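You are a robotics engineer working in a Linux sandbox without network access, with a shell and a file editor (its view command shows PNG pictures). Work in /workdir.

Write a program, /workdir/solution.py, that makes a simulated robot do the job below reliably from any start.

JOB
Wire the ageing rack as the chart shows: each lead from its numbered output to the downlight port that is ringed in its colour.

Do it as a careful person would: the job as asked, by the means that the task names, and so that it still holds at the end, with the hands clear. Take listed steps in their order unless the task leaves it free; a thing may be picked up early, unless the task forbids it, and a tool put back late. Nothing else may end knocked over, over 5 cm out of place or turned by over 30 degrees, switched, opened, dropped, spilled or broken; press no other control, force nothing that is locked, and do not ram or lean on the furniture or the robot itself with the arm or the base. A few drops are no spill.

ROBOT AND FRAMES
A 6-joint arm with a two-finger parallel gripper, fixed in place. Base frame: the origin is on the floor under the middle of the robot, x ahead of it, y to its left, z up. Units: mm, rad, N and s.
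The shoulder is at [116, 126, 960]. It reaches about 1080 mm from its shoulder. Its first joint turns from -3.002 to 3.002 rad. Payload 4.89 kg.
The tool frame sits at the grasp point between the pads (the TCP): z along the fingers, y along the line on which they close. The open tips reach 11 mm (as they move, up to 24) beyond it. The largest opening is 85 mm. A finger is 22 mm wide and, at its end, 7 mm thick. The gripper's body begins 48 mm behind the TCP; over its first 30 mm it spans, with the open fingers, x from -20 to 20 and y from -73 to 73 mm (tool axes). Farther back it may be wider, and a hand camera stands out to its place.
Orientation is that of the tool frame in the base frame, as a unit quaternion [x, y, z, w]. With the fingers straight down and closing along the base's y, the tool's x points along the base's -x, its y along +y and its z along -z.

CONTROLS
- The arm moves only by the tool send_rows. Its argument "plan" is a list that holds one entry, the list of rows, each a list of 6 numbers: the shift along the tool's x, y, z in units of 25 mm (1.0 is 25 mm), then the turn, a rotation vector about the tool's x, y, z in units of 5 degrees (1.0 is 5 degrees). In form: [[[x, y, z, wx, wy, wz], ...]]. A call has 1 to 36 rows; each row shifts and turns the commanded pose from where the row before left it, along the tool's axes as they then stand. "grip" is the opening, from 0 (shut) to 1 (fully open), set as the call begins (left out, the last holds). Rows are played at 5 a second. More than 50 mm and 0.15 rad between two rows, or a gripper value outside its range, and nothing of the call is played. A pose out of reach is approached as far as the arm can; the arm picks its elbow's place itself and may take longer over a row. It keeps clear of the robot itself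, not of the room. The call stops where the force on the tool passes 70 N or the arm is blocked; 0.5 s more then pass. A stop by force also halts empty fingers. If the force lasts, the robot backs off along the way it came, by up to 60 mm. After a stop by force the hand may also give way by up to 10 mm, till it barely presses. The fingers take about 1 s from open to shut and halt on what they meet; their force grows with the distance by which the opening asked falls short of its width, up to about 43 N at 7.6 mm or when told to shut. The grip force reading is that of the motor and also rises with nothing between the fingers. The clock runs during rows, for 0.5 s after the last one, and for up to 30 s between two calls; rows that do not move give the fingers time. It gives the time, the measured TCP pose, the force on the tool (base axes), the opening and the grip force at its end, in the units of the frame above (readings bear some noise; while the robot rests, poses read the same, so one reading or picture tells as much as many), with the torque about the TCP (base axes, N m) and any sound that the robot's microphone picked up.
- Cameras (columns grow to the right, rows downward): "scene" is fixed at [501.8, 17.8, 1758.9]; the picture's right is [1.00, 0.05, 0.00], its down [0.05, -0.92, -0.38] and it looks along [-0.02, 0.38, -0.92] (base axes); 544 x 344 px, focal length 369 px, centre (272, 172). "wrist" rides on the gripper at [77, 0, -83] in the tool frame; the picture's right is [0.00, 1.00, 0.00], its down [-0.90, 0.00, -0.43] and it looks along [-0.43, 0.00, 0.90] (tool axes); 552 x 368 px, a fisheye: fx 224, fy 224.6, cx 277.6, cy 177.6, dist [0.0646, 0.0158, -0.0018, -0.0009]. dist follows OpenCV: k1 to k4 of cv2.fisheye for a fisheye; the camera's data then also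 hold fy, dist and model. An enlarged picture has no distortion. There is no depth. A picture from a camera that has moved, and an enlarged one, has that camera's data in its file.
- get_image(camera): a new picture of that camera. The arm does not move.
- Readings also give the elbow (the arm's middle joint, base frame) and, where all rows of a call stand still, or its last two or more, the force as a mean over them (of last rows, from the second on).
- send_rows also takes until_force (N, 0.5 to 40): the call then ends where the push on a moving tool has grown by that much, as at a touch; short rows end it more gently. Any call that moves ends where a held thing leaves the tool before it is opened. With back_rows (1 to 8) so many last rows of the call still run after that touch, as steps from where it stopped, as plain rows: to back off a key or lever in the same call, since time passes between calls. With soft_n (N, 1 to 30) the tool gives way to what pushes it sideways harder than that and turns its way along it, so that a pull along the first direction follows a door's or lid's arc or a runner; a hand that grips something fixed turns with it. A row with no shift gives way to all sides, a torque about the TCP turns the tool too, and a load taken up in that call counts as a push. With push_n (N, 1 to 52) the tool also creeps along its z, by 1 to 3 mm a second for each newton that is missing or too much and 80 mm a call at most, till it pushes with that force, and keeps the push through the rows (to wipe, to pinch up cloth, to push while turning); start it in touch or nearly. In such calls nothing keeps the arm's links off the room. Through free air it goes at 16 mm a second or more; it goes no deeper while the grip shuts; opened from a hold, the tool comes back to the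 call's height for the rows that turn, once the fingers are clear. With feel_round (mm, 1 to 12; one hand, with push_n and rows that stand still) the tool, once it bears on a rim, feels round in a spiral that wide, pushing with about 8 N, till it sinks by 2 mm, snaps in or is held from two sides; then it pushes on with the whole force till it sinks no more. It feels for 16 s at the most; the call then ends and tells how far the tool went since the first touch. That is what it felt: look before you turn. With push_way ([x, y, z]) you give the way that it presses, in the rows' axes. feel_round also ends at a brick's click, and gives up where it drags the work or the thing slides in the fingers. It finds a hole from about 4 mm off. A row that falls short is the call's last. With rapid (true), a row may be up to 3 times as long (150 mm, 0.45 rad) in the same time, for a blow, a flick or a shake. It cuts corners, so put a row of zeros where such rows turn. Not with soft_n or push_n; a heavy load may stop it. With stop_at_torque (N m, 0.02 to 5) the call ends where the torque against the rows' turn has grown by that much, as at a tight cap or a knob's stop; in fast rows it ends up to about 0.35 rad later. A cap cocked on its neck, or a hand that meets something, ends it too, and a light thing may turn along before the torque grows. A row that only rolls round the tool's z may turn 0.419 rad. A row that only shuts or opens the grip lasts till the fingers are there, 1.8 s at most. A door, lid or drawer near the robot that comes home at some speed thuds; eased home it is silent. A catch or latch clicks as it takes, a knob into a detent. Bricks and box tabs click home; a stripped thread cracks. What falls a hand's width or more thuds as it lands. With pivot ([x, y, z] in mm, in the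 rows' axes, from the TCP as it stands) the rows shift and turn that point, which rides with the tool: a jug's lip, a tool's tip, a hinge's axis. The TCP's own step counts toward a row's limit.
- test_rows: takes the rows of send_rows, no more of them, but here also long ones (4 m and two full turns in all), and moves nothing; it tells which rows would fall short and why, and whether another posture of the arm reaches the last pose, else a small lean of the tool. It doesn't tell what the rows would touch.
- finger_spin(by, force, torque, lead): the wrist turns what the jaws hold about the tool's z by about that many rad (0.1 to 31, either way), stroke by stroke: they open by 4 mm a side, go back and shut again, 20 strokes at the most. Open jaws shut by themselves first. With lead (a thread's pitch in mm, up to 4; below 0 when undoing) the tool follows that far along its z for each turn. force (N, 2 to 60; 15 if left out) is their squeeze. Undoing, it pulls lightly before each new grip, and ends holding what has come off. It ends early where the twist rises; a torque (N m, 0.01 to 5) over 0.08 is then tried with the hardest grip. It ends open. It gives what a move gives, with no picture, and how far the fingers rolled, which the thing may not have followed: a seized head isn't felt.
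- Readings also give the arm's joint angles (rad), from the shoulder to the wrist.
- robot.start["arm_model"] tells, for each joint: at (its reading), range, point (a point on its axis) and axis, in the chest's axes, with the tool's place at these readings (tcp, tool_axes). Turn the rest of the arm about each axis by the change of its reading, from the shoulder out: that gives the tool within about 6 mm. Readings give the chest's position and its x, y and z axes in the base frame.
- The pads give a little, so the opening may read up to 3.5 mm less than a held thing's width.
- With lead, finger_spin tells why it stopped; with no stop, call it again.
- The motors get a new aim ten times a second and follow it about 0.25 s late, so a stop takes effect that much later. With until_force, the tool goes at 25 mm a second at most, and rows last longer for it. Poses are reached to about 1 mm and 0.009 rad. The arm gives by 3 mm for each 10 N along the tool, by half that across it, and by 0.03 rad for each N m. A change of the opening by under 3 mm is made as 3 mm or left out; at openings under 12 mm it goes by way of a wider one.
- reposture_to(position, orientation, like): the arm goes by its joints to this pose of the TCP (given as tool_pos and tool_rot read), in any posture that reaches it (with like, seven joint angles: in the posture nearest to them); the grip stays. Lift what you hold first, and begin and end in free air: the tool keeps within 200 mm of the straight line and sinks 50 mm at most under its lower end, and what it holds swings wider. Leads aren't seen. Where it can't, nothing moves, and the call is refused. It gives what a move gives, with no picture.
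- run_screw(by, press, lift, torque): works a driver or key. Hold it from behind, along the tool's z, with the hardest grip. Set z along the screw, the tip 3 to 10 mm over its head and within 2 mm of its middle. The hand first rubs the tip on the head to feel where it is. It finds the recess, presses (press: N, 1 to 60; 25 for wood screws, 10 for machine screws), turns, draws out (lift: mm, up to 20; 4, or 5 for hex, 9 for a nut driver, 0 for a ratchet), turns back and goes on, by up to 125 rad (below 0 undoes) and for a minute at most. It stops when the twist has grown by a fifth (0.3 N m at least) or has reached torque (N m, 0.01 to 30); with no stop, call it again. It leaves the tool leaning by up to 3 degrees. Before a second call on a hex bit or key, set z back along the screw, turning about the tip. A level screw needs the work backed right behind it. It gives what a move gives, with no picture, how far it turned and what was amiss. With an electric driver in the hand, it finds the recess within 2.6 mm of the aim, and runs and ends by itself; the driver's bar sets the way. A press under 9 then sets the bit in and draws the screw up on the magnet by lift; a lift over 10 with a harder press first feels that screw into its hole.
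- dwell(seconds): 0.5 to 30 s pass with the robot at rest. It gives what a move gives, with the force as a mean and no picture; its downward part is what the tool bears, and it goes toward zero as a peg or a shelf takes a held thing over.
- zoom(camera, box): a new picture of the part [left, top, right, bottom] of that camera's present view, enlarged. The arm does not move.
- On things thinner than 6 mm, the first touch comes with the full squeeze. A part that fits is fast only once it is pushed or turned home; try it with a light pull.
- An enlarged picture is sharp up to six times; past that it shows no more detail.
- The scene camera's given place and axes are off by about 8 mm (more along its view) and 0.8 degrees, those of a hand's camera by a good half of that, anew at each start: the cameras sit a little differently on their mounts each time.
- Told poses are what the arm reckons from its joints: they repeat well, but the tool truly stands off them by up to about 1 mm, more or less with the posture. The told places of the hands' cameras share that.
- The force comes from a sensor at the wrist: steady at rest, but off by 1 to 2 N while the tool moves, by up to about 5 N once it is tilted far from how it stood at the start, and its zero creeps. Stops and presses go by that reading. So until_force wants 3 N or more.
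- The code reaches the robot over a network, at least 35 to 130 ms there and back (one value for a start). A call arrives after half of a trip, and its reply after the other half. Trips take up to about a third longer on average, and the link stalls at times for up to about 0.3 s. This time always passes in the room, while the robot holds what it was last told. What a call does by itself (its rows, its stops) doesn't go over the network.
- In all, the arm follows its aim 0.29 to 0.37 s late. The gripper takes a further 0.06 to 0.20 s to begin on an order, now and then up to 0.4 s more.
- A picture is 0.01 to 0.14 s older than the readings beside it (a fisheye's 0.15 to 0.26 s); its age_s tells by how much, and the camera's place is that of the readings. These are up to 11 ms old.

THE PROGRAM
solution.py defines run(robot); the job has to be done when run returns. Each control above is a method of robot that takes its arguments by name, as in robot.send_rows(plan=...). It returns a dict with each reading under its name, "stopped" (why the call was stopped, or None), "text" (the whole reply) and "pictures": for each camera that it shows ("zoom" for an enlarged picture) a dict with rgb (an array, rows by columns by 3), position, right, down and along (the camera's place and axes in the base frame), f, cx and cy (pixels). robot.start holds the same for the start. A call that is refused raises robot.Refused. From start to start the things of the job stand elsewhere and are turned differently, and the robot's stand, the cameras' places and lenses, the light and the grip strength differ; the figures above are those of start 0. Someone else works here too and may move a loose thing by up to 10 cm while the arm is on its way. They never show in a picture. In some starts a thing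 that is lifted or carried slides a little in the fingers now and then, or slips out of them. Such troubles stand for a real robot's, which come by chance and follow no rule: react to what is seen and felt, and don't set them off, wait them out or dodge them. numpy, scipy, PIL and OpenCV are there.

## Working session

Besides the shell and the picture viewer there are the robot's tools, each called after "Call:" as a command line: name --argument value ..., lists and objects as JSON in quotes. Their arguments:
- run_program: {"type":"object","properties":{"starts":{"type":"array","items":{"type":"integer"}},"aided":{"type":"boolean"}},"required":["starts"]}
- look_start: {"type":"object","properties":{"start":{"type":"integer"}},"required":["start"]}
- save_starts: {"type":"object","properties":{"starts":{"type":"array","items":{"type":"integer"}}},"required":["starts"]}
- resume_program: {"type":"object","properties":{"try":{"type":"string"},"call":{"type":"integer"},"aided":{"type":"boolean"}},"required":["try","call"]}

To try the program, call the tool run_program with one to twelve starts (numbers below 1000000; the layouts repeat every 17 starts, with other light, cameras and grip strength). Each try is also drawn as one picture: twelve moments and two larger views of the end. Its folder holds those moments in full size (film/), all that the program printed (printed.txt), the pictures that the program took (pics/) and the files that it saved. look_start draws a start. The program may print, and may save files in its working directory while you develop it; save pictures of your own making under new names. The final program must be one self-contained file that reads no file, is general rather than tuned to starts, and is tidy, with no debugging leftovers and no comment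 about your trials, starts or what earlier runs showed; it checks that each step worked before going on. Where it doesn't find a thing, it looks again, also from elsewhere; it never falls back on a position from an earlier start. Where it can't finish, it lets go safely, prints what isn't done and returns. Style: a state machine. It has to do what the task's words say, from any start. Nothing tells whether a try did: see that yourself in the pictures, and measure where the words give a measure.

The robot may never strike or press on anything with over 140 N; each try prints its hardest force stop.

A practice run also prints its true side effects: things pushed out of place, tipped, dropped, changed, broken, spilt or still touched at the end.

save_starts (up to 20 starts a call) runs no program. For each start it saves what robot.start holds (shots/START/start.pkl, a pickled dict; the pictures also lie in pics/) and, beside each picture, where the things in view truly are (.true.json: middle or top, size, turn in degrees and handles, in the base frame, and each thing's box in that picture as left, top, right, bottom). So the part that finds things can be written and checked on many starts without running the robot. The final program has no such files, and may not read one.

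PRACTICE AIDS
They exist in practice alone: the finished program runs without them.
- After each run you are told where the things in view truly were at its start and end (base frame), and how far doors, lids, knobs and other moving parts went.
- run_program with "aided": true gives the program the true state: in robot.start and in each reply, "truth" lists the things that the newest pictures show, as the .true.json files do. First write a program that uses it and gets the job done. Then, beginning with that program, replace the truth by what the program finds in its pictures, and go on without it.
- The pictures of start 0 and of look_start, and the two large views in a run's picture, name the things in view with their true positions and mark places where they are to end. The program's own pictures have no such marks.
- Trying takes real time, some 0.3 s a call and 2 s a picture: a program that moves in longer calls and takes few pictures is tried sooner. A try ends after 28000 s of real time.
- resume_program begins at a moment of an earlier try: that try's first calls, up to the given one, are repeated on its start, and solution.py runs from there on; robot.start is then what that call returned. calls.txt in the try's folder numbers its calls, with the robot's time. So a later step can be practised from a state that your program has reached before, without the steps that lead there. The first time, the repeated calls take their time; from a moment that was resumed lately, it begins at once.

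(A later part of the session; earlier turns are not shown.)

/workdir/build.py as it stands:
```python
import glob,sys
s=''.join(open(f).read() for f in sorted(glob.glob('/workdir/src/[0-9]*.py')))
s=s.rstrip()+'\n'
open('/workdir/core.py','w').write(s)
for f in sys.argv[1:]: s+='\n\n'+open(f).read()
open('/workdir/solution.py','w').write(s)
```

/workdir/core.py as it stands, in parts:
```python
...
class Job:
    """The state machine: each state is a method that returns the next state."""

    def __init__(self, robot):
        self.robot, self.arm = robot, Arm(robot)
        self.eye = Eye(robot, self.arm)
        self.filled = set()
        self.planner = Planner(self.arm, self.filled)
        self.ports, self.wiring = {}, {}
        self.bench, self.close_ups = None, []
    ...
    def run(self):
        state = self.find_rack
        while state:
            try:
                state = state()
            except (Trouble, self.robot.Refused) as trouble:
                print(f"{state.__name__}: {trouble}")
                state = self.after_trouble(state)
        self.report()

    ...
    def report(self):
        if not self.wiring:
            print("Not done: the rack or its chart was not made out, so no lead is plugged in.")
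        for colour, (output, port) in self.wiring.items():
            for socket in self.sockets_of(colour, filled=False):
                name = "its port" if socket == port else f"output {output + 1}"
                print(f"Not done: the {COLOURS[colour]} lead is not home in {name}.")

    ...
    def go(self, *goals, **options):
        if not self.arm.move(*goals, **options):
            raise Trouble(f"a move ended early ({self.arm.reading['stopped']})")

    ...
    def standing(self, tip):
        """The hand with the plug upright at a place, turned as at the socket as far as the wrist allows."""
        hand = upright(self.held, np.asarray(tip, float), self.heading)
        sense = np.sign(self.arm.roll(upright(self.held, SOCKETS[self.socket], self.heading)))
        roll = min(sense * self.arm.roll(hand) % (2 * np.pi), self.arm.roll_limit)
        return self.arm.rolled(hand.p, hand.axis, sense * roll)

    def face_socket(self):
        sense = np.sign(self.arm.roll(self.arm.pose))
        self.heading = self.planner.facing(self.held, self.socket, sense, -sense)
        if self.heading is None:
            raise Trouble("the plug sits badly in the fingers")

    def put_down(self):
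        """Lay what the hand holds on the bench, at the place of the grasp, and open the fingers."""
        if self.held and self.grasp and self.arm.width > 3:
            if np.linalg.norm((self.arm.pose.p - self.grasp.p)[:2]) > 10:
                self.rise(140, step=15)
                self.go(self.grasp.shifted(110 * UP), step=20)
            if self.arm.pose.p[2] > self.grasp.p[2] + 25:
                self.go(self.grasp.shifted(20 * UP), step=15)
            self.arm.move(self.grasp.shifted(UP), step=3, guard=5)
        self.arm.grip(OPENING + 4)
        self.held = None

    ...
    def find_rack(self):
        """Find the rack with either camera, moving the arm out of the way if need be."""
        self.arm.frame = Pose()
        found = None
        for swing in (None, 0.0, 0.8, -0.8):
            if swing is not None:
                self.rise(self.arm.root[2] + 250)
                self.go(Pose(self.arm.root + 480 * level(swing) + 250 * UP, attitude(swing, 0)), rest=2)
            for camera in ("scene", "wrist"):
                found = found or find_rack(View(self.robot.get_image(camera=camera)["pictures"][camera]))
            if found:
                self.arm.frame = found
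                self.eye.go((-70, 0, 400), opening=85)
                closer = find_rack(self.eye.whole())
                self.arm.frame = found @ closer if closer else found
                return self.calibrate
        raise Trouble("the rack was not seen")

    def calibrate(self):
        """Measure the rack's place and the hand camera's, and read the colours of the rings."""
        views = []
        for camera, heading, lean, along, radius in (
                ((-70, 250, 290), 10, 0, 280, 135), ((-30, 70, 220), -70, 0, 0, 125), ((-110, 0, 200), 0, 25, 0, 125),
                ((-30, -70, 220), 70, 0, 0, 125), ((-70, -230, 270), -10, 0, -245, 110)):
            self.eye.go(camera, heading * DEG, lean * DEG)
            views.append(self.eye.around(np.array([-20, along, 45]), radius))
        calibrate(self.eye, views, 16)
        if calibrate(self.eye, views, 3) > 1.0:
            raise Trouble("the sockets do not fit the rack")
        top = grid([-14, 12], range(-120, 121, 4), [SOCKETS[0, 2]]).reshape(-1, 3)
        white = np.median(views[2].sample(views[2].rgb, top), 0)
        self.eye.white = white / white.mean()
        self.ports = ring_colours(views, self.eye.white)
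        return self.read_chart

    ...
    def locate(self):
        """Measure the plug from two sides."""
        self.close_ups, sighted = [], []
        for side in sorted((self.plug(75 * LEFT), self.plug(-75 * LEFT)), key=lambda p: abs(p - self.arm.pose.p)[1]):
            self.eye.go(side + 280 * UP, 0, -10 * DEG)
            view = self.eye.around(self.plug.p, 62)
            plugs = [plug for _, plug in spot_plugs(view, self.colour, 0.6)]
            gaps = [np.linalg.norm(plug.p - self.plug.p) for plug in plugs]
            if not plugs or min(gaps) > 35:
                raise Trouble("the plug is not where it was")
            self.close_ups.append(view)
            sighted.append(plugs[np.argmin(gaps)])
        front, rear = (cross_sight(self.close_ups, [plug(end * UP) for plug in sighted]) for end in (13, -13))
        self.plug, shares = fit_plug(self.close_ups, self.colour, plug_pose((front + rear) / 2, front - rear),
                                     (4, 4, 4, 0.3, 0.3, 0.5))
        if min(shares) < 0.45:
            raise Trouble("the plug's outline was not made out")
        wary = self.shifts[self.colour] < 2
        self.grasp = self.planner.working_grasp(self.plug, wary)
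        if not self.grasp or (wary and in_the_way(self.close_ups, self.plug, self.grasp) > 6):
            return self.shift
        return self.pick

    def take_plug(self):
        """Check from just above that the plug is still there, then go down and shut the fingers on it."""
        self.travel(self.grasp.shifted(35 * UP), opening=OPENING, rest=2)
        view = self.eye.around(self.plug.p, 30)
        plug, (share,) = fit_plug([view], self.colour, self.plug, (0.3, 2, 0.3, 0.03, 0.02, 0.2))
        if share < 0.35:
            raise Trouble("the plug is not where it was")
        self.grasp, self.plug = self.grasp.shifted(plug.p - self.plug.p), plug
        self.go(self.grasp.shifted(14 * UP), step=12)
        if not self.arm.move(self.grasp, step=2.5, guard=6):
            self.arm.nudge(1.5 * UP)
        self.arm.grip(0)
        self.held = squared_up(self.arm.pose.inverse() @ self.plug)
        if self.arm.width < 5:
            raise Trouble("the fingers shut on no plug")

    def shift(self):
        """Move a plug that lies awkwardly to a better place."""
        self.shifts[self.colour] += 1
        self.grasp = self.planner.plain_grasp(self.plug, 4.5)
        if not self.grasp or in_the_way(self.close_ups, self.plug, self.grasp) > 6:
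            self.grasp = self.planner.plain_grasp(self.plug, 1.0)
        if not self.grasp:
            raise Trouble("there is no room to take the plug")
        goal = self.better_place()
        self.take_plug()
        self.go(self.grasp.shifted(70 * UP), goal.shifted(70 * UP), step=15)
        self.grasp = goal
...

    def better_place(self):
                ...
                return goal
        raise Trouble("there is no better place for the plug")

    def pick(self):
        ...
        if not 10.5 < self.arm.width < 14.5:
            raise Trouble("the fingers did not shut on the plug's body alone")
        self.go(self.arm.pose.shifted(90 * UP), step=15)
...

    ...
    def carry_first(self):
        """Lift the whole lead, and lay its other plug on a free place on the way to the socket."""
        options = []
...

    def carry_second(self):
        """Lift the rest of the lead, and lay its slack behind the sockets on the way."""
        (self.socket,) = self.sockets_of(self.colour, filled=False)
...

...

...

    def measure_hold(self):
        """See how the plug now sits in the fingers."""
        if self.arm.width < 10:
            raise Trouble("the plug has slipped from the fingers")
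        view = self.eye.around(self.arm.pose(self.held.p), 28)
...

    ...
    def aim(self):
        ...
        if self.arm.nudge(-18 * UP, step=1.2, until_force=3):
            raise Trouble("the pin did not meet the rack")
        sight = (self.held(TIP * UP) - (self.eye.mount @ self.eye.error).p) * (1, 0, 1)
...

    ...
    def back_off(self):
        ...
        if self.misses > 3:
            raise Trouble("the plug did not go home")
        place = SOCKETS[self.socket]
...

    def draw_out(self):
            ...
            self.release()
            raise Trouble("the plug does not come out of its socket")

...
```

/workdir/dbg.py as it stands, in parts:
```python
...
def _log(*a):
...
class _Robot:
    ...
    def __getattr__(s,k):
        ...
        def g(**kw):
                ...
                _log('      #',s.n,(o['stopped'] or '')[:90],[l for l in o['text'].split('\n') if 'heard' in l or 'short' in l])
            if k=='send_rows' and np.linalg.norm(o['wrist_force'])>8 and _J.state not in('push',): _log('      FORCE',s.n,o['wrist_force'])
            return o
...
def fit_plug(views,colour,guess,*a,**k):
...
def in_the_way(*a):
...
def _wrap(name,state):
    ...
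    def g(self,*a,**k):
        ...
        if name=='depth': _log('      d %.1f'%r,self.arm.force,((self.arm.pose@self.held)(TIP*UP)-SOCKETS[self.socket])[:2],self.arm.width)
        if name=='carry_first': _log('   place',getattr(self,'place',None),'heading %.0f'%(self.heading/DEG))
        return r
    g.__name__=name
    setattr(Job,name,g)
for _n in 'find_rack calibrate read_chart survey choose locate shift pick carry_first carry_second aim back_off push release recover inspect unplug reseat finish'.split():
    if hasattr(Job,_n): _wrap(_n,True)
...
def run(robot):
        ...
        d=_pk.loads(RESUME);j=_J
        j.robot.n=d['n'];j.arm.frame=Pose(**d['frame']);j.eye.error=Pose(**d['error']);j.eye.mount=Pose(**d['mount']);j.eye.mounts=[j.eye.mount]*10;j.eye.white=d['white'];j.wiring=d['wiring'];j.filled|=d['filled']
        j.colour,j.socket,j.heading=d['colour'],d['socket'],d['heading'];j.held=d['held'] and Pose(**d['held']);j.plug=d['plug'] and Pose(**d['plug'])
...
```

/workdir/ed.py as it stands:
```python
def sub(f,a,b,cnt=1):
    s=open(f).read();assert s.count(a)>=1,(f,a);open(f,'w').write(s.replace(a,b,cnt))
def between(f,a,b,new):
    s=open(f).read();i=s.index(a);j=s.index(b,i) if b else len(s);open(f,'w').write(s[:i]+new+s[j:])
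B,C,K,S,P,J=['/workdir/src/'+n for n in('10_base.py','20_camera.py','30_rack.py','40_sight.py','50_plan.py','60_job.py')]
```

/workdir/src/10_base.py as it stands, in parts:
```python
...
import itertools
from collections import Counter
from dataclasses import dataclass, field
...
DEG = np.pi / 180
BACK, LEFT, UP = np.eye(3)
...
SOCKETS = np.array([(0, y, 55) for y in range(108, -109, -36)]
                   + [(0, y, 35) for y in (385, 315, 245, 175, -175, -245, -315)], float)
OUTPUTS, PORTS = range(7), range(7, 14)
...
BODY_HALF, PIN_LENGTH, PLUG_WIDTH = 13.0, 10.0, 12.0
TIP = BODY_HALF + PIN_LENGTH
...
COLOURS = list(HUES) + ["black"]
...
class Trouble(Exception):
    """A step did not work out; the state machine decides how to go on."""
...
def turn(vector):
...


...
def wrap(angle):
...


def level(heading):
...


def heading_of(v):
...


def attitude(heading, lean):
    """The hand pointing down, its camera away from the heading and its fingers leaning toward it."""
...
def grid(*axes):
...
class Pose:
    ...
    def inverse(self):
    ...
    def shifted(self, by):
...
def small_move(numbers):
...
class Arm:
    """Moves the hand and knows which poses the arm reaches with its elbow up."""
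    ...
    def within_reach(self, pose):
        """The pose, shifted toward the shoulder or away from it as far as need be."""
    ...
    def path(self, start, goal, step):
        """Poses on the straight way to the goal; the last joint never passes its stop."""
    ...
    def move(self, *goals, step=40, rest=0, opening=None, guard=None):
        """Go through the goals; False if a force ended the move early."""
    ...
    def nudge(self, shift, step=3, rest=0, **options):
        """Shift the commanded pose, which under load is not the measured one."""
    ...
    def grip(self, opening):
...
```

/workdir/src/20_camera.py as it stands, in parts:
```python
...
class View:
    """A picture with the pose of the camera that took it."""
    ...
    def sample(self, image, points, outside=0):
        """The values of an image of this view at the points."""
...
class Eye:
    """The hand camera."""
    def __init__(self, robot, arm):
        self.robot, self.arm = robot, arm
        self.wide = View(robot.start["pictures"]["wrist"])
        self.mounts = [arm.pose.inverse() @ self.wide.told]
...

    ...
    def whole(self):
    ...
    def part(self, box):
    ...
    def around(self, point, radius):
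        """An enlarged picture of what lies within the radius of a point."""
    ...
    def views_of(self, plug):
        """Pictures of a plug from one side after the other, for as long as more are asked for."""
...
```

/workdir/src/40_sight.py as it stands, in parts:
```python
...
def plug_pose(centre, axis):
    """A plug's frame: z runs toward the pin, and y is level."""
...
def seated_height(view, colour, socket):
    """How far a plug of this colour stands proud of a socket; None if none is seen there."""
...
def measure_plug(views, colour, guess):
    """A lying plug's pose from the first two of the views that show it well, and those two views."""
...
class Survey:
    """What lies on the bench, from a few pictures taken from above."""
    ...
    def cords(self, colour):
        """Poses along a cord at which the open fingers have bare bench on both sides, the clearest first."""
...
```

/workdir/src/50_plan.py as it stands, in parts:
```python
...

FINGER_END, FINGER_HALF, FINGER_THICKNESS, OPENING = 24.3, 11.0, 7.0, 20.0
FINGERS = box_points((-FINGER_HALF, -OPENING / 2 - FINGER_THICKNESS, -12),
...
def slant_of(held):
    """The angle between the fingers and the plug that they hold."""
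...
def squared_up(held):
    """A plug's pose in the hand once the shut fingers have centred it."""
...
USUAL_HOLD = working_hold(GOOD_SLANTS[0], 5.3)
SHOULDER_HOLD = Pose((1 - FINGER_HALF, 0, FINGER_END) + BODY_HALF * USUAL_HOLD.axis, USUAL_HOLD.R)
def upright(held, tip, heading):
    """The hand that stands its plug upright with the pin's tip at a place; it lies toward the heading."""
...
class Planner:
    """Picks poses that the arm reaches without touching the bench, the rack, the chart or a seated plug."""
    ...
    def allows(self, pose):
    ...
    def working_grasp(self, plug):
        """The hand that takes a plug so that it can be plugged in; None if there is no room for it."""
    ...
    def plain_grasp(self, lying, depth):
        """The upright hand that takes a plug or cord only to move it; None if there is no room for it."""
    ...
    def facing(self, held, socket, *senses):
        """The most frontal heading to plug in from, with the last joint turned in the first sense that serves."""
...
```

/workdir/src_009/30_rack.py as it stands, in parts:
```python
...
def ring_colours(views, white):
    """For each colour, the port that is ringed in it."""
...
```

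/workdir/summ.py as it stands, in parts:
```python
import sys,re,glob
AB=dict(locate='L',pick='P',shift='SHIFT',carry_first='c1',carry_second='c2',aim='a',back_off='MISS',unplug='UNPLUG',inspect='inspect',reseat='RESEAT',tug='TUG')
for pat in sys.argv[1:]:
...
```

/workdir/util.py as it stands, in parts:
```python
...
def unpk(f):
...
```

```bash
cd /workdir && cat > src/60_job.py <<'E'
# ---------------------------------------------------------------- the job

TRAVEL_HEIGHT, HANGING_HEIGHT, CLEAR_HEIGHT = 230.0, 375.0, 510.0
CHORD, MOST_STRETCH = 260.0, 305.0
AIM_OFFSETS = (0, 0, 2.5, -2.5, 5, -5)
MOST_SETBACKS, MOST_EFFORTS = 60, 18


class Job:
    """The state machine: each state is a method that returns the next state."""

    def __init__(self, robot):
        self.robot, self.arm = robot, Arm(robot)
        self.eye = Eye(robot, self.arm)
        self.filled, self.doubtful = set(), set()
        self.planner = Planner(self.arm, self.filled)
        self.ports, self.wiring = {}, {}
        self.bench, self.close_ups = None, []
        self.colour = self.plug = self.grasp = self.held = None
        self.socket = self.heading = None
        self.tangled = False
        self.setbacks = self.misses = 0
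        self.efforts, self.presses, self.tried = Counter(), Counter(), defaultdict(list)

    def run(self):
        state = self.find_rack
        while state:
            try:
                state = state()
            except (Trouble, self.robot.Refused, ValueError, cv2.error) as trouble:
                print(f"{state.__name__}: {trouble}")
                state = self.after_trouble(state)
        self.report()

    def after_trouble(self, state):
        self.setbacks += 1
        self.eye.aside = 20 * level(2.4 * self.setbacks)
        if state == self.finish:
            return None
        if self.setbacks > (MOST_SETBACKS if self.wiring else 8):
            return self.finish
        return self.recover if self.wiring else self.find_rack

    def report(self):
        if not self.wiring:
            print("Not done: the rack or its chart was not made out, so no lead is plugged in.")
        for colour, (output, port) in self.wiring.items():
            for socket, name in ((output, f"output {output + 1}"), (port, "its port")):
                if socket not in self.filled - self.doubtful:
                    print(f"Not done: the {COLOURS[colour]} lead is not home in {name}.")

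    def sockets_of(self, colour, filled):
        return [socket for socket in self.wiring[colour] if (socket in self.filled) == filled]

    # ------------------------------------------------------------ moves

    def go(self, *goals, **options):
        if not self.arm.move(*goals, **options):
            raise Trouble(f"a move ended early ({self.arm.reading['stopped']})")

    def rise(self, height=TRAVEL_HEIGHT, **options):
        pose = self.arm.pose
        if pose.p[2] < height - 5:
            self.go(pose.shifted((height - pose.p[2]) * UP), **options)

    def travel(self, goal, **options):
        ends = [pose.shifted(max(0, TRAVEL_HEIGHT - pose.p[2]) * UP) for pose in (self.arm.pose, goal)]
        self.go(*ends, goal, **options)

    def standing(self, tip):
        """The hand with the plug upright at a place, turned as at the socket as far as the wrist allows."""
        hand = upright(self.held, np.asarray(tip, float), self.heading)
        sense = np.sign(self.arm.roll(upright(self.held, SOCKETS[self.socket], self.heading)))
        roll = min(sense * self.arm.roll(hand) % (2 * np.pi), self.arm.roll_limit)
        return self.arm.rolled(hand.p, hand.axis, sense * roll)

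    def face_socket(self):
        sense = np.sign(self.arm.roll(self.arm.pose))
        self.heading = self.planner.facing(self.held, self.socket, sense, -sense)
        if self.heading is None:
            raise Trouble("the plug sits badly in the fingers")

    def depth(self):
        """How far the held plug's pin is below the top of the socket."""
        return SOCKETS[self.socket, 2] - (self.arm.pose @ self.held)(TIP * UP)[2]

    def measure_hold(self):
        """See how the plug now sits in the fingers."""
        if self.arm.width < 10:
            raise Trouble("the plug has slipped from the fingers")
        view = self.eye.around(self.arm.pose(self.held.p), 28)
        rolled = Pose(R=turn(np.pi / 4 * (self.arm.width > 13) * UP))
        fits = []
        for across, tilt in itertools.product((0, 4, -4), (0, 0.2, -0.2)):
            guess = view.hand @ self.held @ small_move((across, 0, 0, 0, tilt, 0)) @ rolled
            plug, (share,) = fit_plug([view], self.colour, guess, (2, 0.5, 1, 0.01, 0.1, 0.15))
            fits.append((share + 0.15 * (not fits), plug))
            if fits[-1][0] > 0.85:
                break
        share, plug = max(fits, key=lambda fit: fit[0])
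        if share > 0.45:
            self.held = squared_up(view.hand.inverse() @ plug)
        self.face_socket()

    def close_on_grasp(self):
        self.go(self.grasp.shifted(14 * UP), step=12)
        if not self.arm.move(self.grasp, step=2.5, guard=6):
            self.arm.nudge(1.5 * UP)
        self.arm.grip(0)
        self.held = squared_up(self.arm.pose.inverse() @ self.plug)
        if self.arm.width < EMPTY:
            raise Trouble("the fingers shut on nothing")

    def take_plug(self):
        """Check from just above that the plug is still there, then go down and shut the fingers on it."""
        self.travel(self.grasp.shifted(35 * UP), opening=OPENING, rest=2)
        view = self.eye.around(self.plug.p, 30)
        plug, (share,) = fit_plug([view], self.colour, self.plug, (0.3, 2, 0.3, 0.03, 0.02, 0.2))
        if share < 0.35:
            raise Trouble("the plug is not where it was")
        self.grasp, self.plug = self.grasp.shifted(plug.p - self.plug.p), plug
        self.close_on_grasp()

    def put_down(self):
        """Lay what the hand holds on the bench, at the place of the grasp, and open the fingers."""
        if self.held and self.grasp and self.arm.width > EMPTY:
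            if np.linalg.norm((self.arm.pose.p - self.grasp.p)[:2]) > 10:
                self.rise(140, step=15)
                self.go(self.grasp.shifted(110 * UP), step=20)
            if self.arm.pose.p[2] > self.grasp.p[2] + 25:
                self.go(self.grasp.shifted(20 * UP), step=15)
            self.arm.move(self.grasp.shifted(UP), step=3, guard=5)
        self.arm.grip(OPENING + 4)
        self.held = None

    def press(self):
        """Push straight down until the plug snaps, stops or gives way; tells whether it is home."""
        zero, stroke, snapped, home = self.arm.force, 7.0, False, False
        for _ in range(12):
            self.arm.nudge(-stroke * UP, step=1.8)
            depth, load = self.depth(), (self.arm.force - zero)[2]
            home = depth > 7.5 if snapped else (8.5 < depth < 11 and load > 45)
            snapped |= "snap" in self.arm.reading["text"]
            entered = depth > 1.5
            if home or load > (52 if entered else 11) or (depth > 11 and not snapped) or self.arm.width < EMPTY:
                break
            stroke = 4.5 if entered else 2.0
        for _ in range(4):
            load = (self.arm.force - zero)[2]
            if load > 4:
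                self.arm.nudge(load / 2.2 * UP, step=5)
        if home:
            self.filled.add(self.socket)
            self.doubtful.discard(self.socket)
        return home

    def draw_out(self):
        zero = self.arm.force
        for _ in range(12):
            if self.depth() < -4 or (self.arm.force - zero)[2] < -50:
                break
            self.arm.nudge(5 * UP, step=2)
        if self.depth() > -4:
            self.filled.add(self.socket)
            self.release()
            raise Trouble("the plug does not come out of its socket")

    def reach_for_socket(self, hold, depth):
        """Bring the open fingers to where they would have this hold on a plug so deep in the socket."""
        self.arm.grip(OPENING)
        self.held, self.grasp = hold, None
        self.face_socket()
        hand = self.standing(SOCKETS[self.socket] - depth * UP)
        if (np.linalg.norm(hand.p - self.arm.pose.p) > 50
                or abs(self.arm.roll(hand) - self.arm.roll(self.arm.pose)) > 1):
            self.travel(hand.shifted(-110 * hand.axis))
            self.go(hand.shifted(-30 * hand.axis), step=14)
        self.go(hand, step=4, guard=10, rest=2)

    # ------------------------------------------------------------ states: getting to know the rack

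    def find_rack(self):
        """Find the rack with either camera, moving the arm out of the way if need be."""
        self.arm.frame = Pose()
        found = None
        for swing in (None, 0.0, 0.8, -0.8):
            if swing is not None:
                self.rise(self.arm.root[2] + 250)
                self.go(Pose(self.arm.root + 480 * level(swing) + 250 * UP, attitude(swing, 0)), rest=2)
            for camera in ("scene", "wrist"):
                found = found or find_rack(View(self.robot.get_image(camera=camera)["pictures"][camera]))
            if found:
                self.arm.frame = found
                self.eye.go((-70, 0, 400), opening=85)
                closer = find_rack(self.eye.whole())
                self.arm.frame = found @ closer if closer else found
                return self.calibrate
        raise Trouble("the rack was not seen")

    def calibrate(self):
        """Measure the rack's place and the hand camera's, and read the colours of the rings."""
        views = []
        for camera, heading, lean, along, radius in (
                ((-70, 250, 290), 10, 0, 280, 135), ((-30, 70, 220), -70, 0, 0, 125), ((-110, 0, 200), 0, 25, 0, 125),
                ((-30, -70, 220), 70, 0, 0, 125), ((-70, -230, 270), -10, 0, -245, 110)):
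            self.eye.go(camera, heading * DEG, lean * DEG)
            views.append(self.eye.around(np.array([-20, along, 45]), radius))
        calibrate(self.eye, views, 16)
        if calibrate(self.eye, views, 3) > 1.0:
            raise Trouble("the sockets do not fit the rack")
        top = grid([-14, 12], range(-120, 121, 4), [SOCKETS[0, 2]]).reshape(-1, 3)
        white = np.median(views[2].sample(views[2].rgb, top), 0)
        self.eye.white = white / white.mean()
        self.ports = ring_colours(views, self.eye.white)
        return self.read_chart

    def read_chart(self):
        self.eye.go((-60, 0, 340), 0, 38 * DEG)
        outputs = read_chart(self.eye.around(np.array([230, 0, 110]), 220), self.eye.white)
        self.wiring = {colour: (output, self.ports[colour]) for colour, output in outputs.items()}
        return self.survey

    # ------------------------------------------------------------ states: finding and taking a plug

    def survey(self):
        self.colour = self.plug = None
        self.rise()
        if len(self.filled) == len(SOCKETS):
            return self.inspect
        views = []
        for y in np.array([300, 0, -300]) * (1 if self.arm.pose.p[1] > 0 else -1):
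            self.eye.go((-210, y, 400), opening=85)
            views.append(self.eye.part([150, 20, 405, 220]))
        self.bench = Survey(views)
        return self.choose

    def choose(self):
        """Finish a begun lead once no loose one lies across it; else take a short one from the top."""
        leads = [colour for colour in self.wiring
                 if self.sockets_of(colour, filled=False) and self.efforts[colour] < MOST_EFFORTS]
        if not leads:
            return self.inspect
        loose = [colour for colour in leads if not self.sockets_of(colour, filled=True)]
        covers = {colour: self.bench.covers(colour, loose) for colour in leads}
        plugs = {colour: self.bench.plugs(colour)[:1 + (colour in loose)] for colour in leads}
        urgent = set().union(*[covers[colour] or {colour} for colour in leads if colour not in loose])

        def cost(option):
            colour, plug = option
            span = np.ptp(SOCKETS[list(self.wiring[colour]), 1])
            return (span / 100 + 2.5 * bool(covers[colour]) - 20 * (colour in urgent) + self.efforts[colour]
                    + (self.awkwardness(colour, plug) if plug else 6))

        self.colour, self.plug = min([(colour, plug) for colour in leads for plug in plugs[colour] or [None]], key=cost)
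        self.tangled = bool(covers[self.colour]) or len(plugs[self.colour]) < 2
        self.efforts[self.colour] += 1
        tried = self.tried[self.colour]
        tried.append(self.plug)
        if len(tried) > (3 if self.colour in loose else 5) or sum(plug is None for plug in tried) > 1:
            tried.clear()
            return self.lay_out if self.colour in loose else self.unplug
        if not self.plug:
            raise Trouble(f"no loose {COLOURS[self.colour]} plug was seen")
        return self.locate

    def awkwardness(self, colour, plug):
        room = self.bench.room(colour, plug(np.outer((-12, -4, 4), UP))).min()
        failures = sum(np.linalg.norm(old.p - plug.p) < 15 for old in self.tried[colour] if old)
        return 2 * (room < 20) - min(room, 40) / 100 + 2 * (not self.planner.working_grasp(plug)) + 1.5 * failures

    def locate(self):
        """Measure the plug from two sides, and see whether there is room for the hand."""
        self.plug, self.close_ups = measure_plug(self.eye.views_of(self.plug), self.colour, self.plug)
        self.grasp = self.planner.working_grasp(self.plug)
        if not self.grasp or (len(self.tried[self.colour]) < 3 and self.hindrance(self.grasp)):
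            return self.shift
        return self.pick

    def hindrance(self, hand):
        return max(0, in_the_way(self.close_ups, self.plug, hand) - 6)

    def pick(self):
        self.take_plug()
        if not 10.5 < self.arm.width < 14.5:
            raise Trouble("the fingers did not shut on the plug's body alone")
        self.go(self.arm.pose.shifted(90 * UP), step=15)
        self.tried[self.colour].clear()
        self.misses = 0
        if self.sockets_of(self.colour, filled=True):
            return self.carry_second
        return self.pull_clear if self.tangled else self.carry_first

    # ------------------------------------------------------------ states: leads that lie awkwardly

    def shift(self):
        """Move a plug that cannot be taken for plugging in to a better place."""
        hands = [self.planner.plain_grasp(self.plug.shifted(along * self.plug.axis), depth)
                 for depth, alongs in ((4.5, (0, -8, 8)), (1.0, (0, -8, 8)), (4.5, (-16, -32))) for along in alongs]
        self.grasp = min(filter(None, hands), key=self.hindrance, default=None)
        if not self.grasp:
            raise Trouble("there is no room to take the plug")
        goal = self.better_place()
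        self.take_plug()
        self.go(self.grasp.shifted(70 * UP), goal.shifted(70 * UP), step=15)
        self.grasp = goal
        self.put_down()
        return self.survey

    def better_place(self):
        """The hand that lays the plug on a free place where it can be taken, even if its cord springs back."""
        seated = SOCKETS[self.sockets_of(self.colour, filled=True)]
        anchor = seated[0] if len(seated) else self.plug(-150 * UP)
        bend = np.clip(wrap(heading_of(self.plug.axis) - heading_of(self.plug.p - anchor)), -0.45, 0.45)
        places = grid(np.arange(-250, -79, 10), np.arange(-500, 501, 10), [PLUG_WIDTH / 2]).reshape(-1, 3)
        if len(seated):
            places = places[np.abs(np.linalg.norm(places - anchor, axis=1) - CHORD) < 20]
        cost = (np.abs(np.linalg.norm(places - self.plug.p, axis=1) - 55)
                - 8 * np.minimum(self.bench.room(self.colour, places), 45))
        for place in places[np.argsort(cost)[:300]]:
            heading = heading_of(place - anchor)
            swivel = turn((heading - heading_of(self.plug.axis)) * UP)
            goal = Pose(place + swivel @ (self.grasp.p - self.plug.p), swivel @ self.grasp.R)
            if (abs(self.arm.roll(goal) - self.arm.roll(self.grasp)) < np.pi and self.planner.allows(goal)
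                    and all(self.planner.working_grasp(plug_pose(place - slack * level(heading), level(heading + off)))
                            for slack, off in ((30, bend), (30, 0), (0, 0)))):
                return goal
        raise Trouble("there is no better place for the plug")

    def lay_out(self):
        """Neither plug of a loose lead can be had: lift it by its cord and lay it along a free stretch."""
        grasps = ((cord, self.planner.plain_grasp(cord, 2.0)) for cord in self.bench.cords(self.colour))
        self.plug, self.grasp = next(((cord, hand) for cord, hand in grasps if hand), (None, None))
        if not self.grasp:
            raise Trouble(f"no free piece of the {COLOURS[self.colour]} cord was seen")
        stretches = [np.linspace((-190, y + 120 * way, 0), (-190, y - 120 * way, 0), 9)
                     for y in range(-320, 321, 40) for way in [1 if self.plug.p[1] > y else -1]]
        stretch = max(stretches, key=lambda points: np.minimum(self.bench.room(self.colour, points), 70).mean()
                      - 0.01 * abs(points[0, 1] - self.plug.p[1]))
        self.travel(self.grasp.shifted(35 * UP), opening=36)
        self.close_on_grasp()
        self.rise(290, step=15)
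        self.grasp = Pose(stretch[-1] + (FINGER_END + 4) * UP, attitude(0, 0))
        self.go(Pose(stretch[0] + 290 * UP, self.grasp.R), self.grasp.shifted(20 * UP), step=15)
        self.put_down()
        return self.survey

    def unplug(self):
        """A begun lead's loose end cannot be had: pull out its seated end, to begin the lead anew."""
        (self.socket,) = self.sockets_of(self.colour, filled=True)
        self.reach_for_socket(USUAL_HOLD, PIN_LENGTH)
        self.arm.grip(0)
        if self.arm.width < 10:
            self.filled.discard(self.socket)
            return self.release
        self.draw_out()
        self.arm.nudge(30 * UP, step=3)
        if self.arm.width < 10 or self.depth() > -25:
            return self.release
        self.filled.discard(self.socket)
        self.grasp = self.planner.working_grasp(plug_pose((-130, SOCKETS[self.socket, 1], PLUG_WIDTH / 2), BACK))
        self.misses = 0
        self.rise(200, step=15)
        return self.pull_clear

    def pull_clear(self):
        """Draw the lead gently up and away until it hangs clear of all others."""
        pose = self.arm.pose
        high = Pose(np.array([-190, np.clip(pose.p[1], -300, 300), CLEAR_HEIGHT]), pose.R)
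        self.go(self.arm.within_reach(self.arm.rolled(high.p, high.axis, np.clip(self.arm.roll(pose), -2.7, 2.7))),
                step=10, guard=12)
        return self.carry_first

    # ------------------------------------------------------------ states: carrying and plugging in

    def carry_first(self):
        """Lift the whole lead, and lay its other plug on a free place on the way to the socket."""
        options = []
        angles, lengths = grid(np.arange(120, 171, 2.5), CHORD + np.array([-25, 0, 20])).reshape(-1, 2).T
        for (socket, other), sense in itertools.product(itertools.permutations(self.wiring[self.colour]), (1, -1)):
            heading = self.planner.facing(self.held, socket, sense)
            if heading is None:
                continue
            places = SOCKETS[socket] * (1, 1, 0) + lengths[:, None] * [level(sense * a * DEG) for a in angles]
            room = np.minimum(*[self.bench.room(self.colour, places + back * BACK) for back in (0, 40)])
            worth = (np.minimum(room, 60) - 0.5 * np.abs(angles - 131)
                     - 0.1 * np.abs(lengths - CHORD) - np.maximum(0, np.abs(places[:, 0] + 190) - 35)
                     + 8 * sense * np.sign(SOCKETS[other, 1] - SOCKETS[socket, 1])
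                     - 60 * (self.planner.facing(USUAL_HOLD, other, -sense) is None))
            options.append((worth.max(), socket, sense, heading, places[worth.argmax()]))
        if not options:
            raise Trouble("the plug sits badly in the fingers")
        _, self.socket, sense, self.heading, place = max(options, key=lambda option: option[0])
        self.rise(220, step=20)
        x, y, z = self.arm.pose.p
        over = place - 25 * sense * LEFT + HANGING_HEIGHT * UP
        self.go(self.standing((min(x, -90), y, max(z, HANGING_HEIGHT))), self.standing(over), step=20, rest=4)
        self.go(self.standing(over - 70 * UP), self.standing(SOCKETS[self.socket] + (-95, 0, 60)), step=15, rest=2)
        self.measure_hold()
        return self.aim

    def carry_second(self):
        """Lift the rest of the lead, and lay its slack behind the sockets on the way."""
        (self.socket,) = self.sockets_of(self.colour, filled=False)
        (anchor,) = SOCKETS[self.sockets_of(self.colour, filled=True)]
        place = SOCKETS[self.socket]

        def aloft(x):
            spare = MOST_STRETCH ** 2 - x ** 2 - (place[1] - anchor[1]) ** 2
            return self.standing((x, place[1], anchor[2] + np.sqrt(np.clip(spare, 80 ** 2, 220 ** 2))))

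        self.face_socket()
        self.go(aloft(-130), step=20, rest=2)
        self.measure_hold()
        self.go(aloft(70), self.standing(place + (70, 0, 70)), self.standing(place + (-10, 0, 50)), step=15)
        return self.aim

    def aim(self):
        """Feel for the rack's top, then bring the pin over the socket, low enough to push cords away."""
        if self.arm.width < 10:
            raise Trouble("the plug has slipped from the fingers")
        place = SOCKETS[self.socket]
        feeler = place + 12 * level(np.pi + 0.8 * np.sin(2.1 * self.misses))
        self.go(self.standing(feeler + 25 * UP), self.standing(feeler + 6 * UP), step=12, rest=2)
        if self.arm.nudge(-18 * UP, step=1.2, until_force=3):
            raise Trouble("the pin did not meet the rack")
        sight = (self.held(TIP * UP) - (self.eye.mount @ self.eye.error).p) * (1, 0, 1)
        self.held = self.held.shifted(-sight * (self.depth() - 0.4) / (sight @ self.held.axis))
        self.arm.nudge(3 * UP)
        sweep = [place + (16, 0, 1.5)] if self.misses else []
        offset = AIM_OFFSETS[self.misses] * level(self.heading)
        self.go(*[self.standing(tip) for tip in sweep + [place + offset + 1.5 * UP]], step=4, rest=3)
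        return self.push

    def push(self):
        if self.press():
            return self.release
        return self.press_home if self.depth() > 7 else self.back_off

    def press_home(self):
        """Press on the shoulders of a plug that stands in its socket; so it cannot slide in the fingers."""
        self.reach_for_socket(SHOULDER_HOLD, -1.5)
        self.arm.grip(7)
        if not self.press():
            if self.depth() > 11:
                self.filled.discard(self.socket)
            else:
                self.filled.add(self.socket)
                self.doubtful.add(self.socket)
        return self.release

    def back_off(self):
        """After a miss, draw the plug clear; the first time, look at it again."""
        self.draw_out()
        self.misses += 1
        if self.misses == len(AIM_OFFSETS):
            raise Trouble("the plug did not go home")
        place = SOCKETS[self.socket]
        if self.misses == 1:
            self.go(self.standing(place + 30 * UP), self.standing(place + (-95, 0, 60)), step=12, rest=2)
            self.measure_hold()
        return self.aim

    def release(self):
        self.arm.grip(OPENING)
        self.held = None
        pose = self.arm.pose
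        self.go(pose.shifted(-25 * pose.axis), pose.shifted(-110 * pose.axis), step=14)
        return self.survey

    # ------------------------------------------------------------ states: checking and ending

    def inspect(self):
        """Look at each socket: its plug has to stand in it, right down.  What is not seen so is felt."""
        unseen = set(self.filled)
        for aside, group in itertools.product((0, 70, -70), (range(7, 11), OUTPUTS, range(11, 14))):
            if not unseen & set(group):
                continue
            middle = SOCKETS[group].mean(0)
            self.eye.go(middle + (-190, aside, 110), 0, 45 * DEG, opening=85)
            view = self.eye.around(middle + 15 * UP, 140)
            for colour, ends in self.wiring.items():
                for socket in unseen & set(group) & set(ends):
                    proud = seated_height(view, colour, socket)
                    if proud is not None and proud < 2.2:
                        unseen.remove(socket)
        self.doubtful &= unseen
        for socket in unseen:
            if self.presses[socket] < 1 + (socket in self.doubtful):
                self.presses[socket] += 1
                self.doubtful.add(socket)
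                self.socket = socket
                return self.press_home
        return self.finish

    def recover(self):
        self.put_down()
        return self.survey

    def finish(self):
        if self.wiring:
            self.put_down()
            self.rise()
            self.eye.go((-260, 0, 400))
        return None


def run(robot):
    Job(robot).run()
E
python - <<'E'
from ed import *
sub(B,'from collections import Counter','from collections import Counter, defaultdict')
sub(P,'FINGER_END, FINGER_HALF, FINGER_THICKNESS, OPENING = 24.3, 11.0, 7.0, 20.0','FINGER_END, FINGER_HALF, FINGER_THICKNESS = 24.3, 11.0, 7.0\nOPENING, EMPTY = 20.0, 1.5')
sub('dbg.py',"inspect unplug reseat finish","inspect unplug press_home lay_out pull_clear finish")
sub('dbg.py',"_J.state not in('push',)","_J.state not in('push','press_home')")
sub('dbg.py',"""        if name=='carry_first': _log('   place',getattr(self,'place',None),'heading %.0f'%(self.heading/DEG))\n""","")
sub('summ.py',"reseat='RESEAT',tug='TUG'","press_home='PRESS',lay_out='LAYOUT',pull_clear='CLEAR'")
E
python build.py dbg.py && grep -h "shut on no" runs/009*/log.txt | head -3
cat > t3.py <<'E'
# offline check of fits on saved views
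from util import *
import sys
from multiprocessing import Pool
def one(run):
    V=views(run);o=[];st=[];ins=[]
    ns=sorted(V)
    for i,n in enumerate(ns):
        v=V[n]
        if v.state in('carry_first','carry_second','back_off'):
            rolled=Pose(R=turn(np.pi/4*(v.d['width']>13)*UP));fits=[]
            for across,tilt in itertools.product((0,4,-4),(0,.2,-.2)):
                p,(s,)=fit_plug([v],v.colour,v.hand@v.held@small_move((across,0,0,0,tilt,0))@rolled,(2,.5,1,.01,.1,.15))
                fits.append((s+.15*(not fits),p))
                if fits[-1][0]>.85: break
            s,p=max(fits,key=lambda f:f[0]);h=squared_up(v.hand.inverse()@p)
            o.append('%d%s:%.2f/%d %.0f'%(n,COLOURS[v.colour][:2],s,len(fits),slant_of(h)/DEG))
        if v.state=='locate' and V[ns[i-1]].state!='locate':
            try:
                p,pr=measure_plug([V[k] for k in ns[i:i+2] if V[k].state=='locate'],v.colour,v.plug)
                t=[c for nm,c,_ in v.d['truth'] if nm.startswith(COLOURS[v.colour])]
                st.append('%.1f'%min([np.linalg.norm(c-p.p) for c in t]+[99]))
            except Trouble: st.append('X%d'%n)
    return run+'\n '+' '.join(o)+'\n '+' '.join(st)
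with Pool(6) as p: print('\n'.join(p.map(one,[r.split('/')[-1] for r in sorted(glob.glob('runs/'+sys.argv[1]))])))
E
OMP_NUM_THREADS=1 python t3.py '009*'; nproc
```

```text
!!! shift Trouble('the fingers shut on no plug') n= 296 w 0.0
!!! shift Trouble('the fingers shut on no plug') n= 314 w 0.0
!!! pick Trouble('the fingers shut on no plug') n= 508 w 0.0
009_start0
 35or:1.07/1 52 67or:0.96/1 58 101bl:1.05/1 51 133bl:1.02/1 53 168bl:0.82/9 51 200bl:0.82/9 51 235gr:1.06/1 52 267gr:1.07/1 52 302re:1.03/1 51 374re:0.87/2 47 385re:0.85/2 22 395re:0.85/2 22 405re:0.85/2 22 477re:1.01/1 50 510ye:1.07/1 52 582ye:0.99/1 55 618pu:1.05/1 50 670pu:1.05/1 61 681pu:0.99/1 62 690pu:1.07/1 62
 99.0 99.0 1.7 1.9 1.3 1.2 0.8 0.3 0.8 1.3 0.9 0.9 1.4 0.9 0.7 1.9 1.5 1.2 1.6 99.0 99.0 99.0
009_start10
 35bl:1.04/1 53 67bl:0.90/1 53 101bl:0.91/1 50 132bl:0.84/9 52 168or:0.96/1 52 200or:0.99/1 51 236ye:1.07/1 51 268ye:0.88/1 51 326gr:1.01/1 50 357gr:1.00/1 51 392re:0.88/1 51 424re:0.89/1 51 494pu:1.01/1 51 546pu:0.95/1 55
 1.1 0.5 1.5 1.9 99.0 99.0 1.2 1.1 X292 X304 1.4 1.2 1.2 0.8 99.0 X459 99.0 99.0 99.0 99.0
009_start2
 35or:1.04/1 52 67or:0.95/1 56 102bl:1.05/1 51 134bl:1.00/1 53 168gr:0.98/1 52 199gr:1.01/1 60 232bl:0.85/1 54 264bl:0.92/1 52 336ye:1.00/1 55 408ye:0.94/1 52 444re:1.05/1 51 476re:1.01/1 51 676pu:1.04/1 52 708pu:1.01/1 50
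 99.0 99.0 0.9 2.0 0.6 0.1 1.4 1.0 99.0 99.0 0.7 1.0 0.8 0.2 0.9 0.3 99.0 99.0 99.0 99.0 99.0 99.0 99.0 99.0 99.0 99.0 99.0
009_start3
 35or:1.00/1 52 67or:1.01/1 51 101bl:1.03/1 52 132bl:1.01/1 51 167bl:0.89/1 48 199bl:0.89/1 51 232gr:1.03/1 51 284gr:0.94/1 55 317re:0.99/1 51 369re:0.91/1 52 403ye:1.01/1 51 435ye:1.01/1 51 470pu:1.11/1 51 629pu:0.66/9 49
 99.0 99.0 1.4 1.3 1.2 1.1 0.8 1.0 1.3 0.5 0.4 0.4 0.8 0.8 99.0 99.0 99.0 99.0 99.0 99.0 99.0 99.0
009_start5
 35or:0.95/1 52 65or:0.97/1 52 100re:1.04/1 52 132re:1.00/1 52 166ye:1.02/1 52 197ye:1.03/1 52 232pu:1.07/1 51 304pu:1.00/1 52 339bl:0.90/1 53 410bl:0.95/1 52 446bl:0.99/1 52 497bl:0.92/1 52 532gr:0.98/1 52
 99.0 99.0 1.1 0.8 2.7 0.9 99.0 99.0 99.0 99.0 0.9 0.5 0.7 0.8 0.6 2.4 1.1 1.0
009_start7
 35or:1.02/1 57 86or:0.97/1 56 121bl:1.02/1 52 152bl:0.94/1 52 185bl:0.92/1 51 217bl:0.90/1 52 252ye:1.02/1 51 305ye:1.02/1 52 340pu:1.13/1 51 394pu:0.99/1 49 439re:1.02/1 52 510re:0.98/1 52 593gr:1.02/1 50 625gr:0.89/1 58
 99.0 99.0 99.0 2.0 0.6 1.4 0.9 1.4 0.4 1.2 99.0 99.0 99.0 X415 1.2 0.7 1.5 1.6 1.0 X545 1.3 1.6 1.2 1.3
2
```

```bash
cd /workdir && python - <<'E'
from ed import *
sub(J,"        if self.heading is None:\n            raise Trouble(\"the plug sits badly in the fingers\")\n\n    def depth","        if self.heading is None or slant_of(self.held) < 38 * DEG:\n            raise Trouble(\"the plug sits badly in the fingers\")\n\n    def depth")
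E
cat > mkresume.py <<'E'
import sys,pickle,os
from util import unpk
st=[s for s in unpk(f'runs/{sys.argv[1]}/states.pkl') if s['n']==int(sys.argv[2])][0]
if len(sys.argv)>3: st['state']=sys.argv[3]
print(st['state'],st['colour'],st['socket'])
open('res.py','w').write('RESUME=%r\n'%pickle.dumps(st))
os.system('python build.py dbg.py res.py '+' '.join(sys.argv[4:]))
E
python build.py; python mkresume.py 009_start5 536; sed -n '1,4p;531,540p' runs/009_start5/calls.txt | cut -c1-150
```

```text
push 3 5
1 0.1 s get_image
2 3.4 s send_rows
3 3.5 s get_image
4 6.2 s send_rows
531 1040.1 s send_rows
532 1040.2 s zoom
533 1043.4 s send_rows
534 1045.8 s send_rows
535 1046.7 s send_rows
536 1048.8 s send_rows
537 1050.2 s send_rows
538 1051.5 s send_rows
539 1052.8 s send_rows
540 1054.1 s send_rows
```

Call:
resume_program --try "009_start5" --call 536 --aided true

```text
start 5: the program crashed; ended at 1049 s after 0 calls; force stops 0; side effects: ageing green lead b is still touched; picture: runs/010_start5/film.png
truly, at the start (base frame, mm): red lead middle [451.0, 546.0, 743.0]; red plug middle [447.0, 668.0, 746.0], turned -11.0 degrees; red plug middle [498.0, 658.0, 746.0], turned -11.0 degrees; yellow lead middle [229.0, 653.0, 743.0]; yellow plug middle [306.0, 746.0, 746.0], turned -52.0 degrees; yellow plug middle [338.0, 705.0, 746.0], turned -52.0 degrees; blue lead middle [510.0, 439.0, 743.0]; blue plug middle [598.0, 522.0, 746.0], turned -57.0 degrees; blue plug middle [626.0, 478.0, 746.0], turned -58.0 degrees; green lead middle [437.0, 373.0, 744.0]; green plug middle [485.0, 487.0, 747.0], turned -34.0 degrees; green plug middle [533.0, 448.0, 746.0], turned -38.0 degrees; black lead middle [634.0, 277.0, 743.0]; black plug middle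 [733.0, 344.0, 746.0], turned -62.0 degrees; black plug middle [754.0, 301.0, 746.0], turned -73.0 degrees; orange lead middle [553.0, 318.0, 743.0]
truly, at the end (base frame, mm): red lead middle [510.0, 751.0, 819.0]; red plug middle [585.0, 639.0, 808.0], turned 53.0 degrees; yellow lead middle [550.0, 697.0, 828.0]; yellow plug middle [636.0, 588.0, 808.0], turned 138.0 degrees; blue lead middle [552.0, 725.0, 825.0]; blue plug middle [610.0, 613.0, 808.0], turned 142.0 degrees; blue plug middle [488.0, 736.0, 788.0], turned 132.0 degrees; green lead middle [614.0, 572.0, 837.0]; green plug middle [570.0, 660.0, 833.0], turned 48.0 degrees; green plug middle [712.0, 512.0, 820.0], turned 47.0 degrees; black lead middle [719.0, 542.0, 831.0]; black plug middle [661.0, 562.0, 808.0], turned 135.0 degrees; black plug middle [785.0, 439.0, 788.0], turned 136.0 degrees; orange lead middle [825.0, 487.0, 806.0]; orange plug middle [738.0, 486.0, 808.0], turned -161.0 degrees; orange plug middle [834.0, 389.0, 788.0], turned 136.0 degrees
Traceback (most recent call last):
  File "solution.py", line 1474, in run
    _J=Job(_Robot(robot));_J.state=None
  File "solution.py", line 913, in __init__
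    self.eye = Eye(robot, self.arm)
               ~~~^^^^^^^^^^^^^^^^^
  File "solution.py", line 283, in __init__
    self.wide = View(robot.start["pictures"]["wrist"])
                     ~~~~~~~~~~~~~~~~~~~~~~~^^^^^^^^^
KeyError: 'wrist'
```

```bash
cd /workdir && python - <<'E'
from ed import *
sub('dbg.py',"    _J=Job(_Robot(robot));_J.state=None\n","""    r=_Robot(robot)
    if 'RESUME' in globals():
        r.start={**_pk.loads(RESUME)['start'],**robot.start,'pictures':robot.get_image(camera='wrist')['pictures']}
    _J=Job(r);_J.state=None
    _pk.dump({k:v for k,v in r.start.items() if k not in('pictures','truth','text')},open('start.pkl','wb'))
""")
sub('dbg.py',"j.robot.n=d['n'];","j.robot.n=d['n']+1;")
sub('mkresume.py',"print(st","""f=f'runs/{sys.argv[1]}/start.pkl'
if not os.path.exists(f): f='shots/%s/start.pkl'%sys.argv[1].split('start')[1]
st['start']={k:v for k,v in pickle.load(open(f,'rb')).items() if k not in('pictures','truth','text')}
print(st""")
E
python mkresume.py 009_start5 536
```

```text
push 3 5
```

Call:
resume_program --try "009_start5" --call 536 --aided true

```text
start 5: the program ran to its end; ended at 1287 s after 128 calls; force stops 0; side effects: none; picture: runs/011_start5/film.png
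truly, at the start (base frame, mm): red lead middle [451.0, 546.0, 743.0]; red plug middle [447.0, 668.0, 746.0], turned -11.0 degrees; red plug middle [498.0, 658.0, 746.0], turned -11.0 degrees; yellow lead middle [229.0, 653.0, 743.0]; yellow plug middle [306.0, 746.0, 746.0], turned -52.0 degrees; yellow plug middle [338.0, 705.0, 746.0], turned -52.0 degrees; blue lead middle [510.0, 439.0, 743.0]; blue plug middle [598.0, 522.0, 746.0], turned -57.0 degrees; blue plug middle [626.0, 478.0, 746.0], turned -58.0 degrees; green lead middle [437.0, 373.0, 744.0]; green plug middle [485.0, 487.0, 747.0], turned -34.0 degrees; green plug middle [533.0, 448.0, 746.0], turned -38.0 degrees; black lead middle [634.0, 277.0, 743.0]; black plug middle [733.0, 344.0, 746.0], turned -62.0 degrees; black plug middle [754.0, 301.0, 746.0], turned -73.0 degrees; orange lead middle [553.0, 318.0, 743.0]
truly, at the end (base frame, mm): red lead middle [511.0, 751.0, 819.0]; red plug middle [389.0, 835.0, 788.0], turned 134.0 degrees; red plug middle [585.0, 639.0, 808.0], turned 53.0 degrees; yellow lead middle [549.0, 696.0, 828.0]; yellow plug middle [438.0, 785.0, 788.0], turned 165.0 degrees; blue lead middle [557.0, 729.0, 824.0]; blue plug middle [488.0, 736.0, 788.0], turned 132.0 degrees; green lead middle [614.0, 585.0, 808.0]; green plug middle [538.0, 686.0, 788.0], turned -141.0 degrees; green plug middle [712.0, 512.0, 809.0], turned 47.0 degrees; black lead middle [721.0, 543.0, 830.0]; black plug middle [661.0, 562.0, 808.0], turned 135.0 degrees; black plug middle [785.0, 439.0, 788.0], turned 136.0 degrees; orange lead middle [825.0, 487.0, 806.0]; orange plug middle [738.0, 486.0, 808.0], turned -161.0 degrees; orange plug middle [834.0, 389.0, 788.0], turned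 136.0 degrees
locate: the plug was not made out from near by
choose: no loose green plug was seen
filled 14 sim 1287 real 290 cpu 6
```

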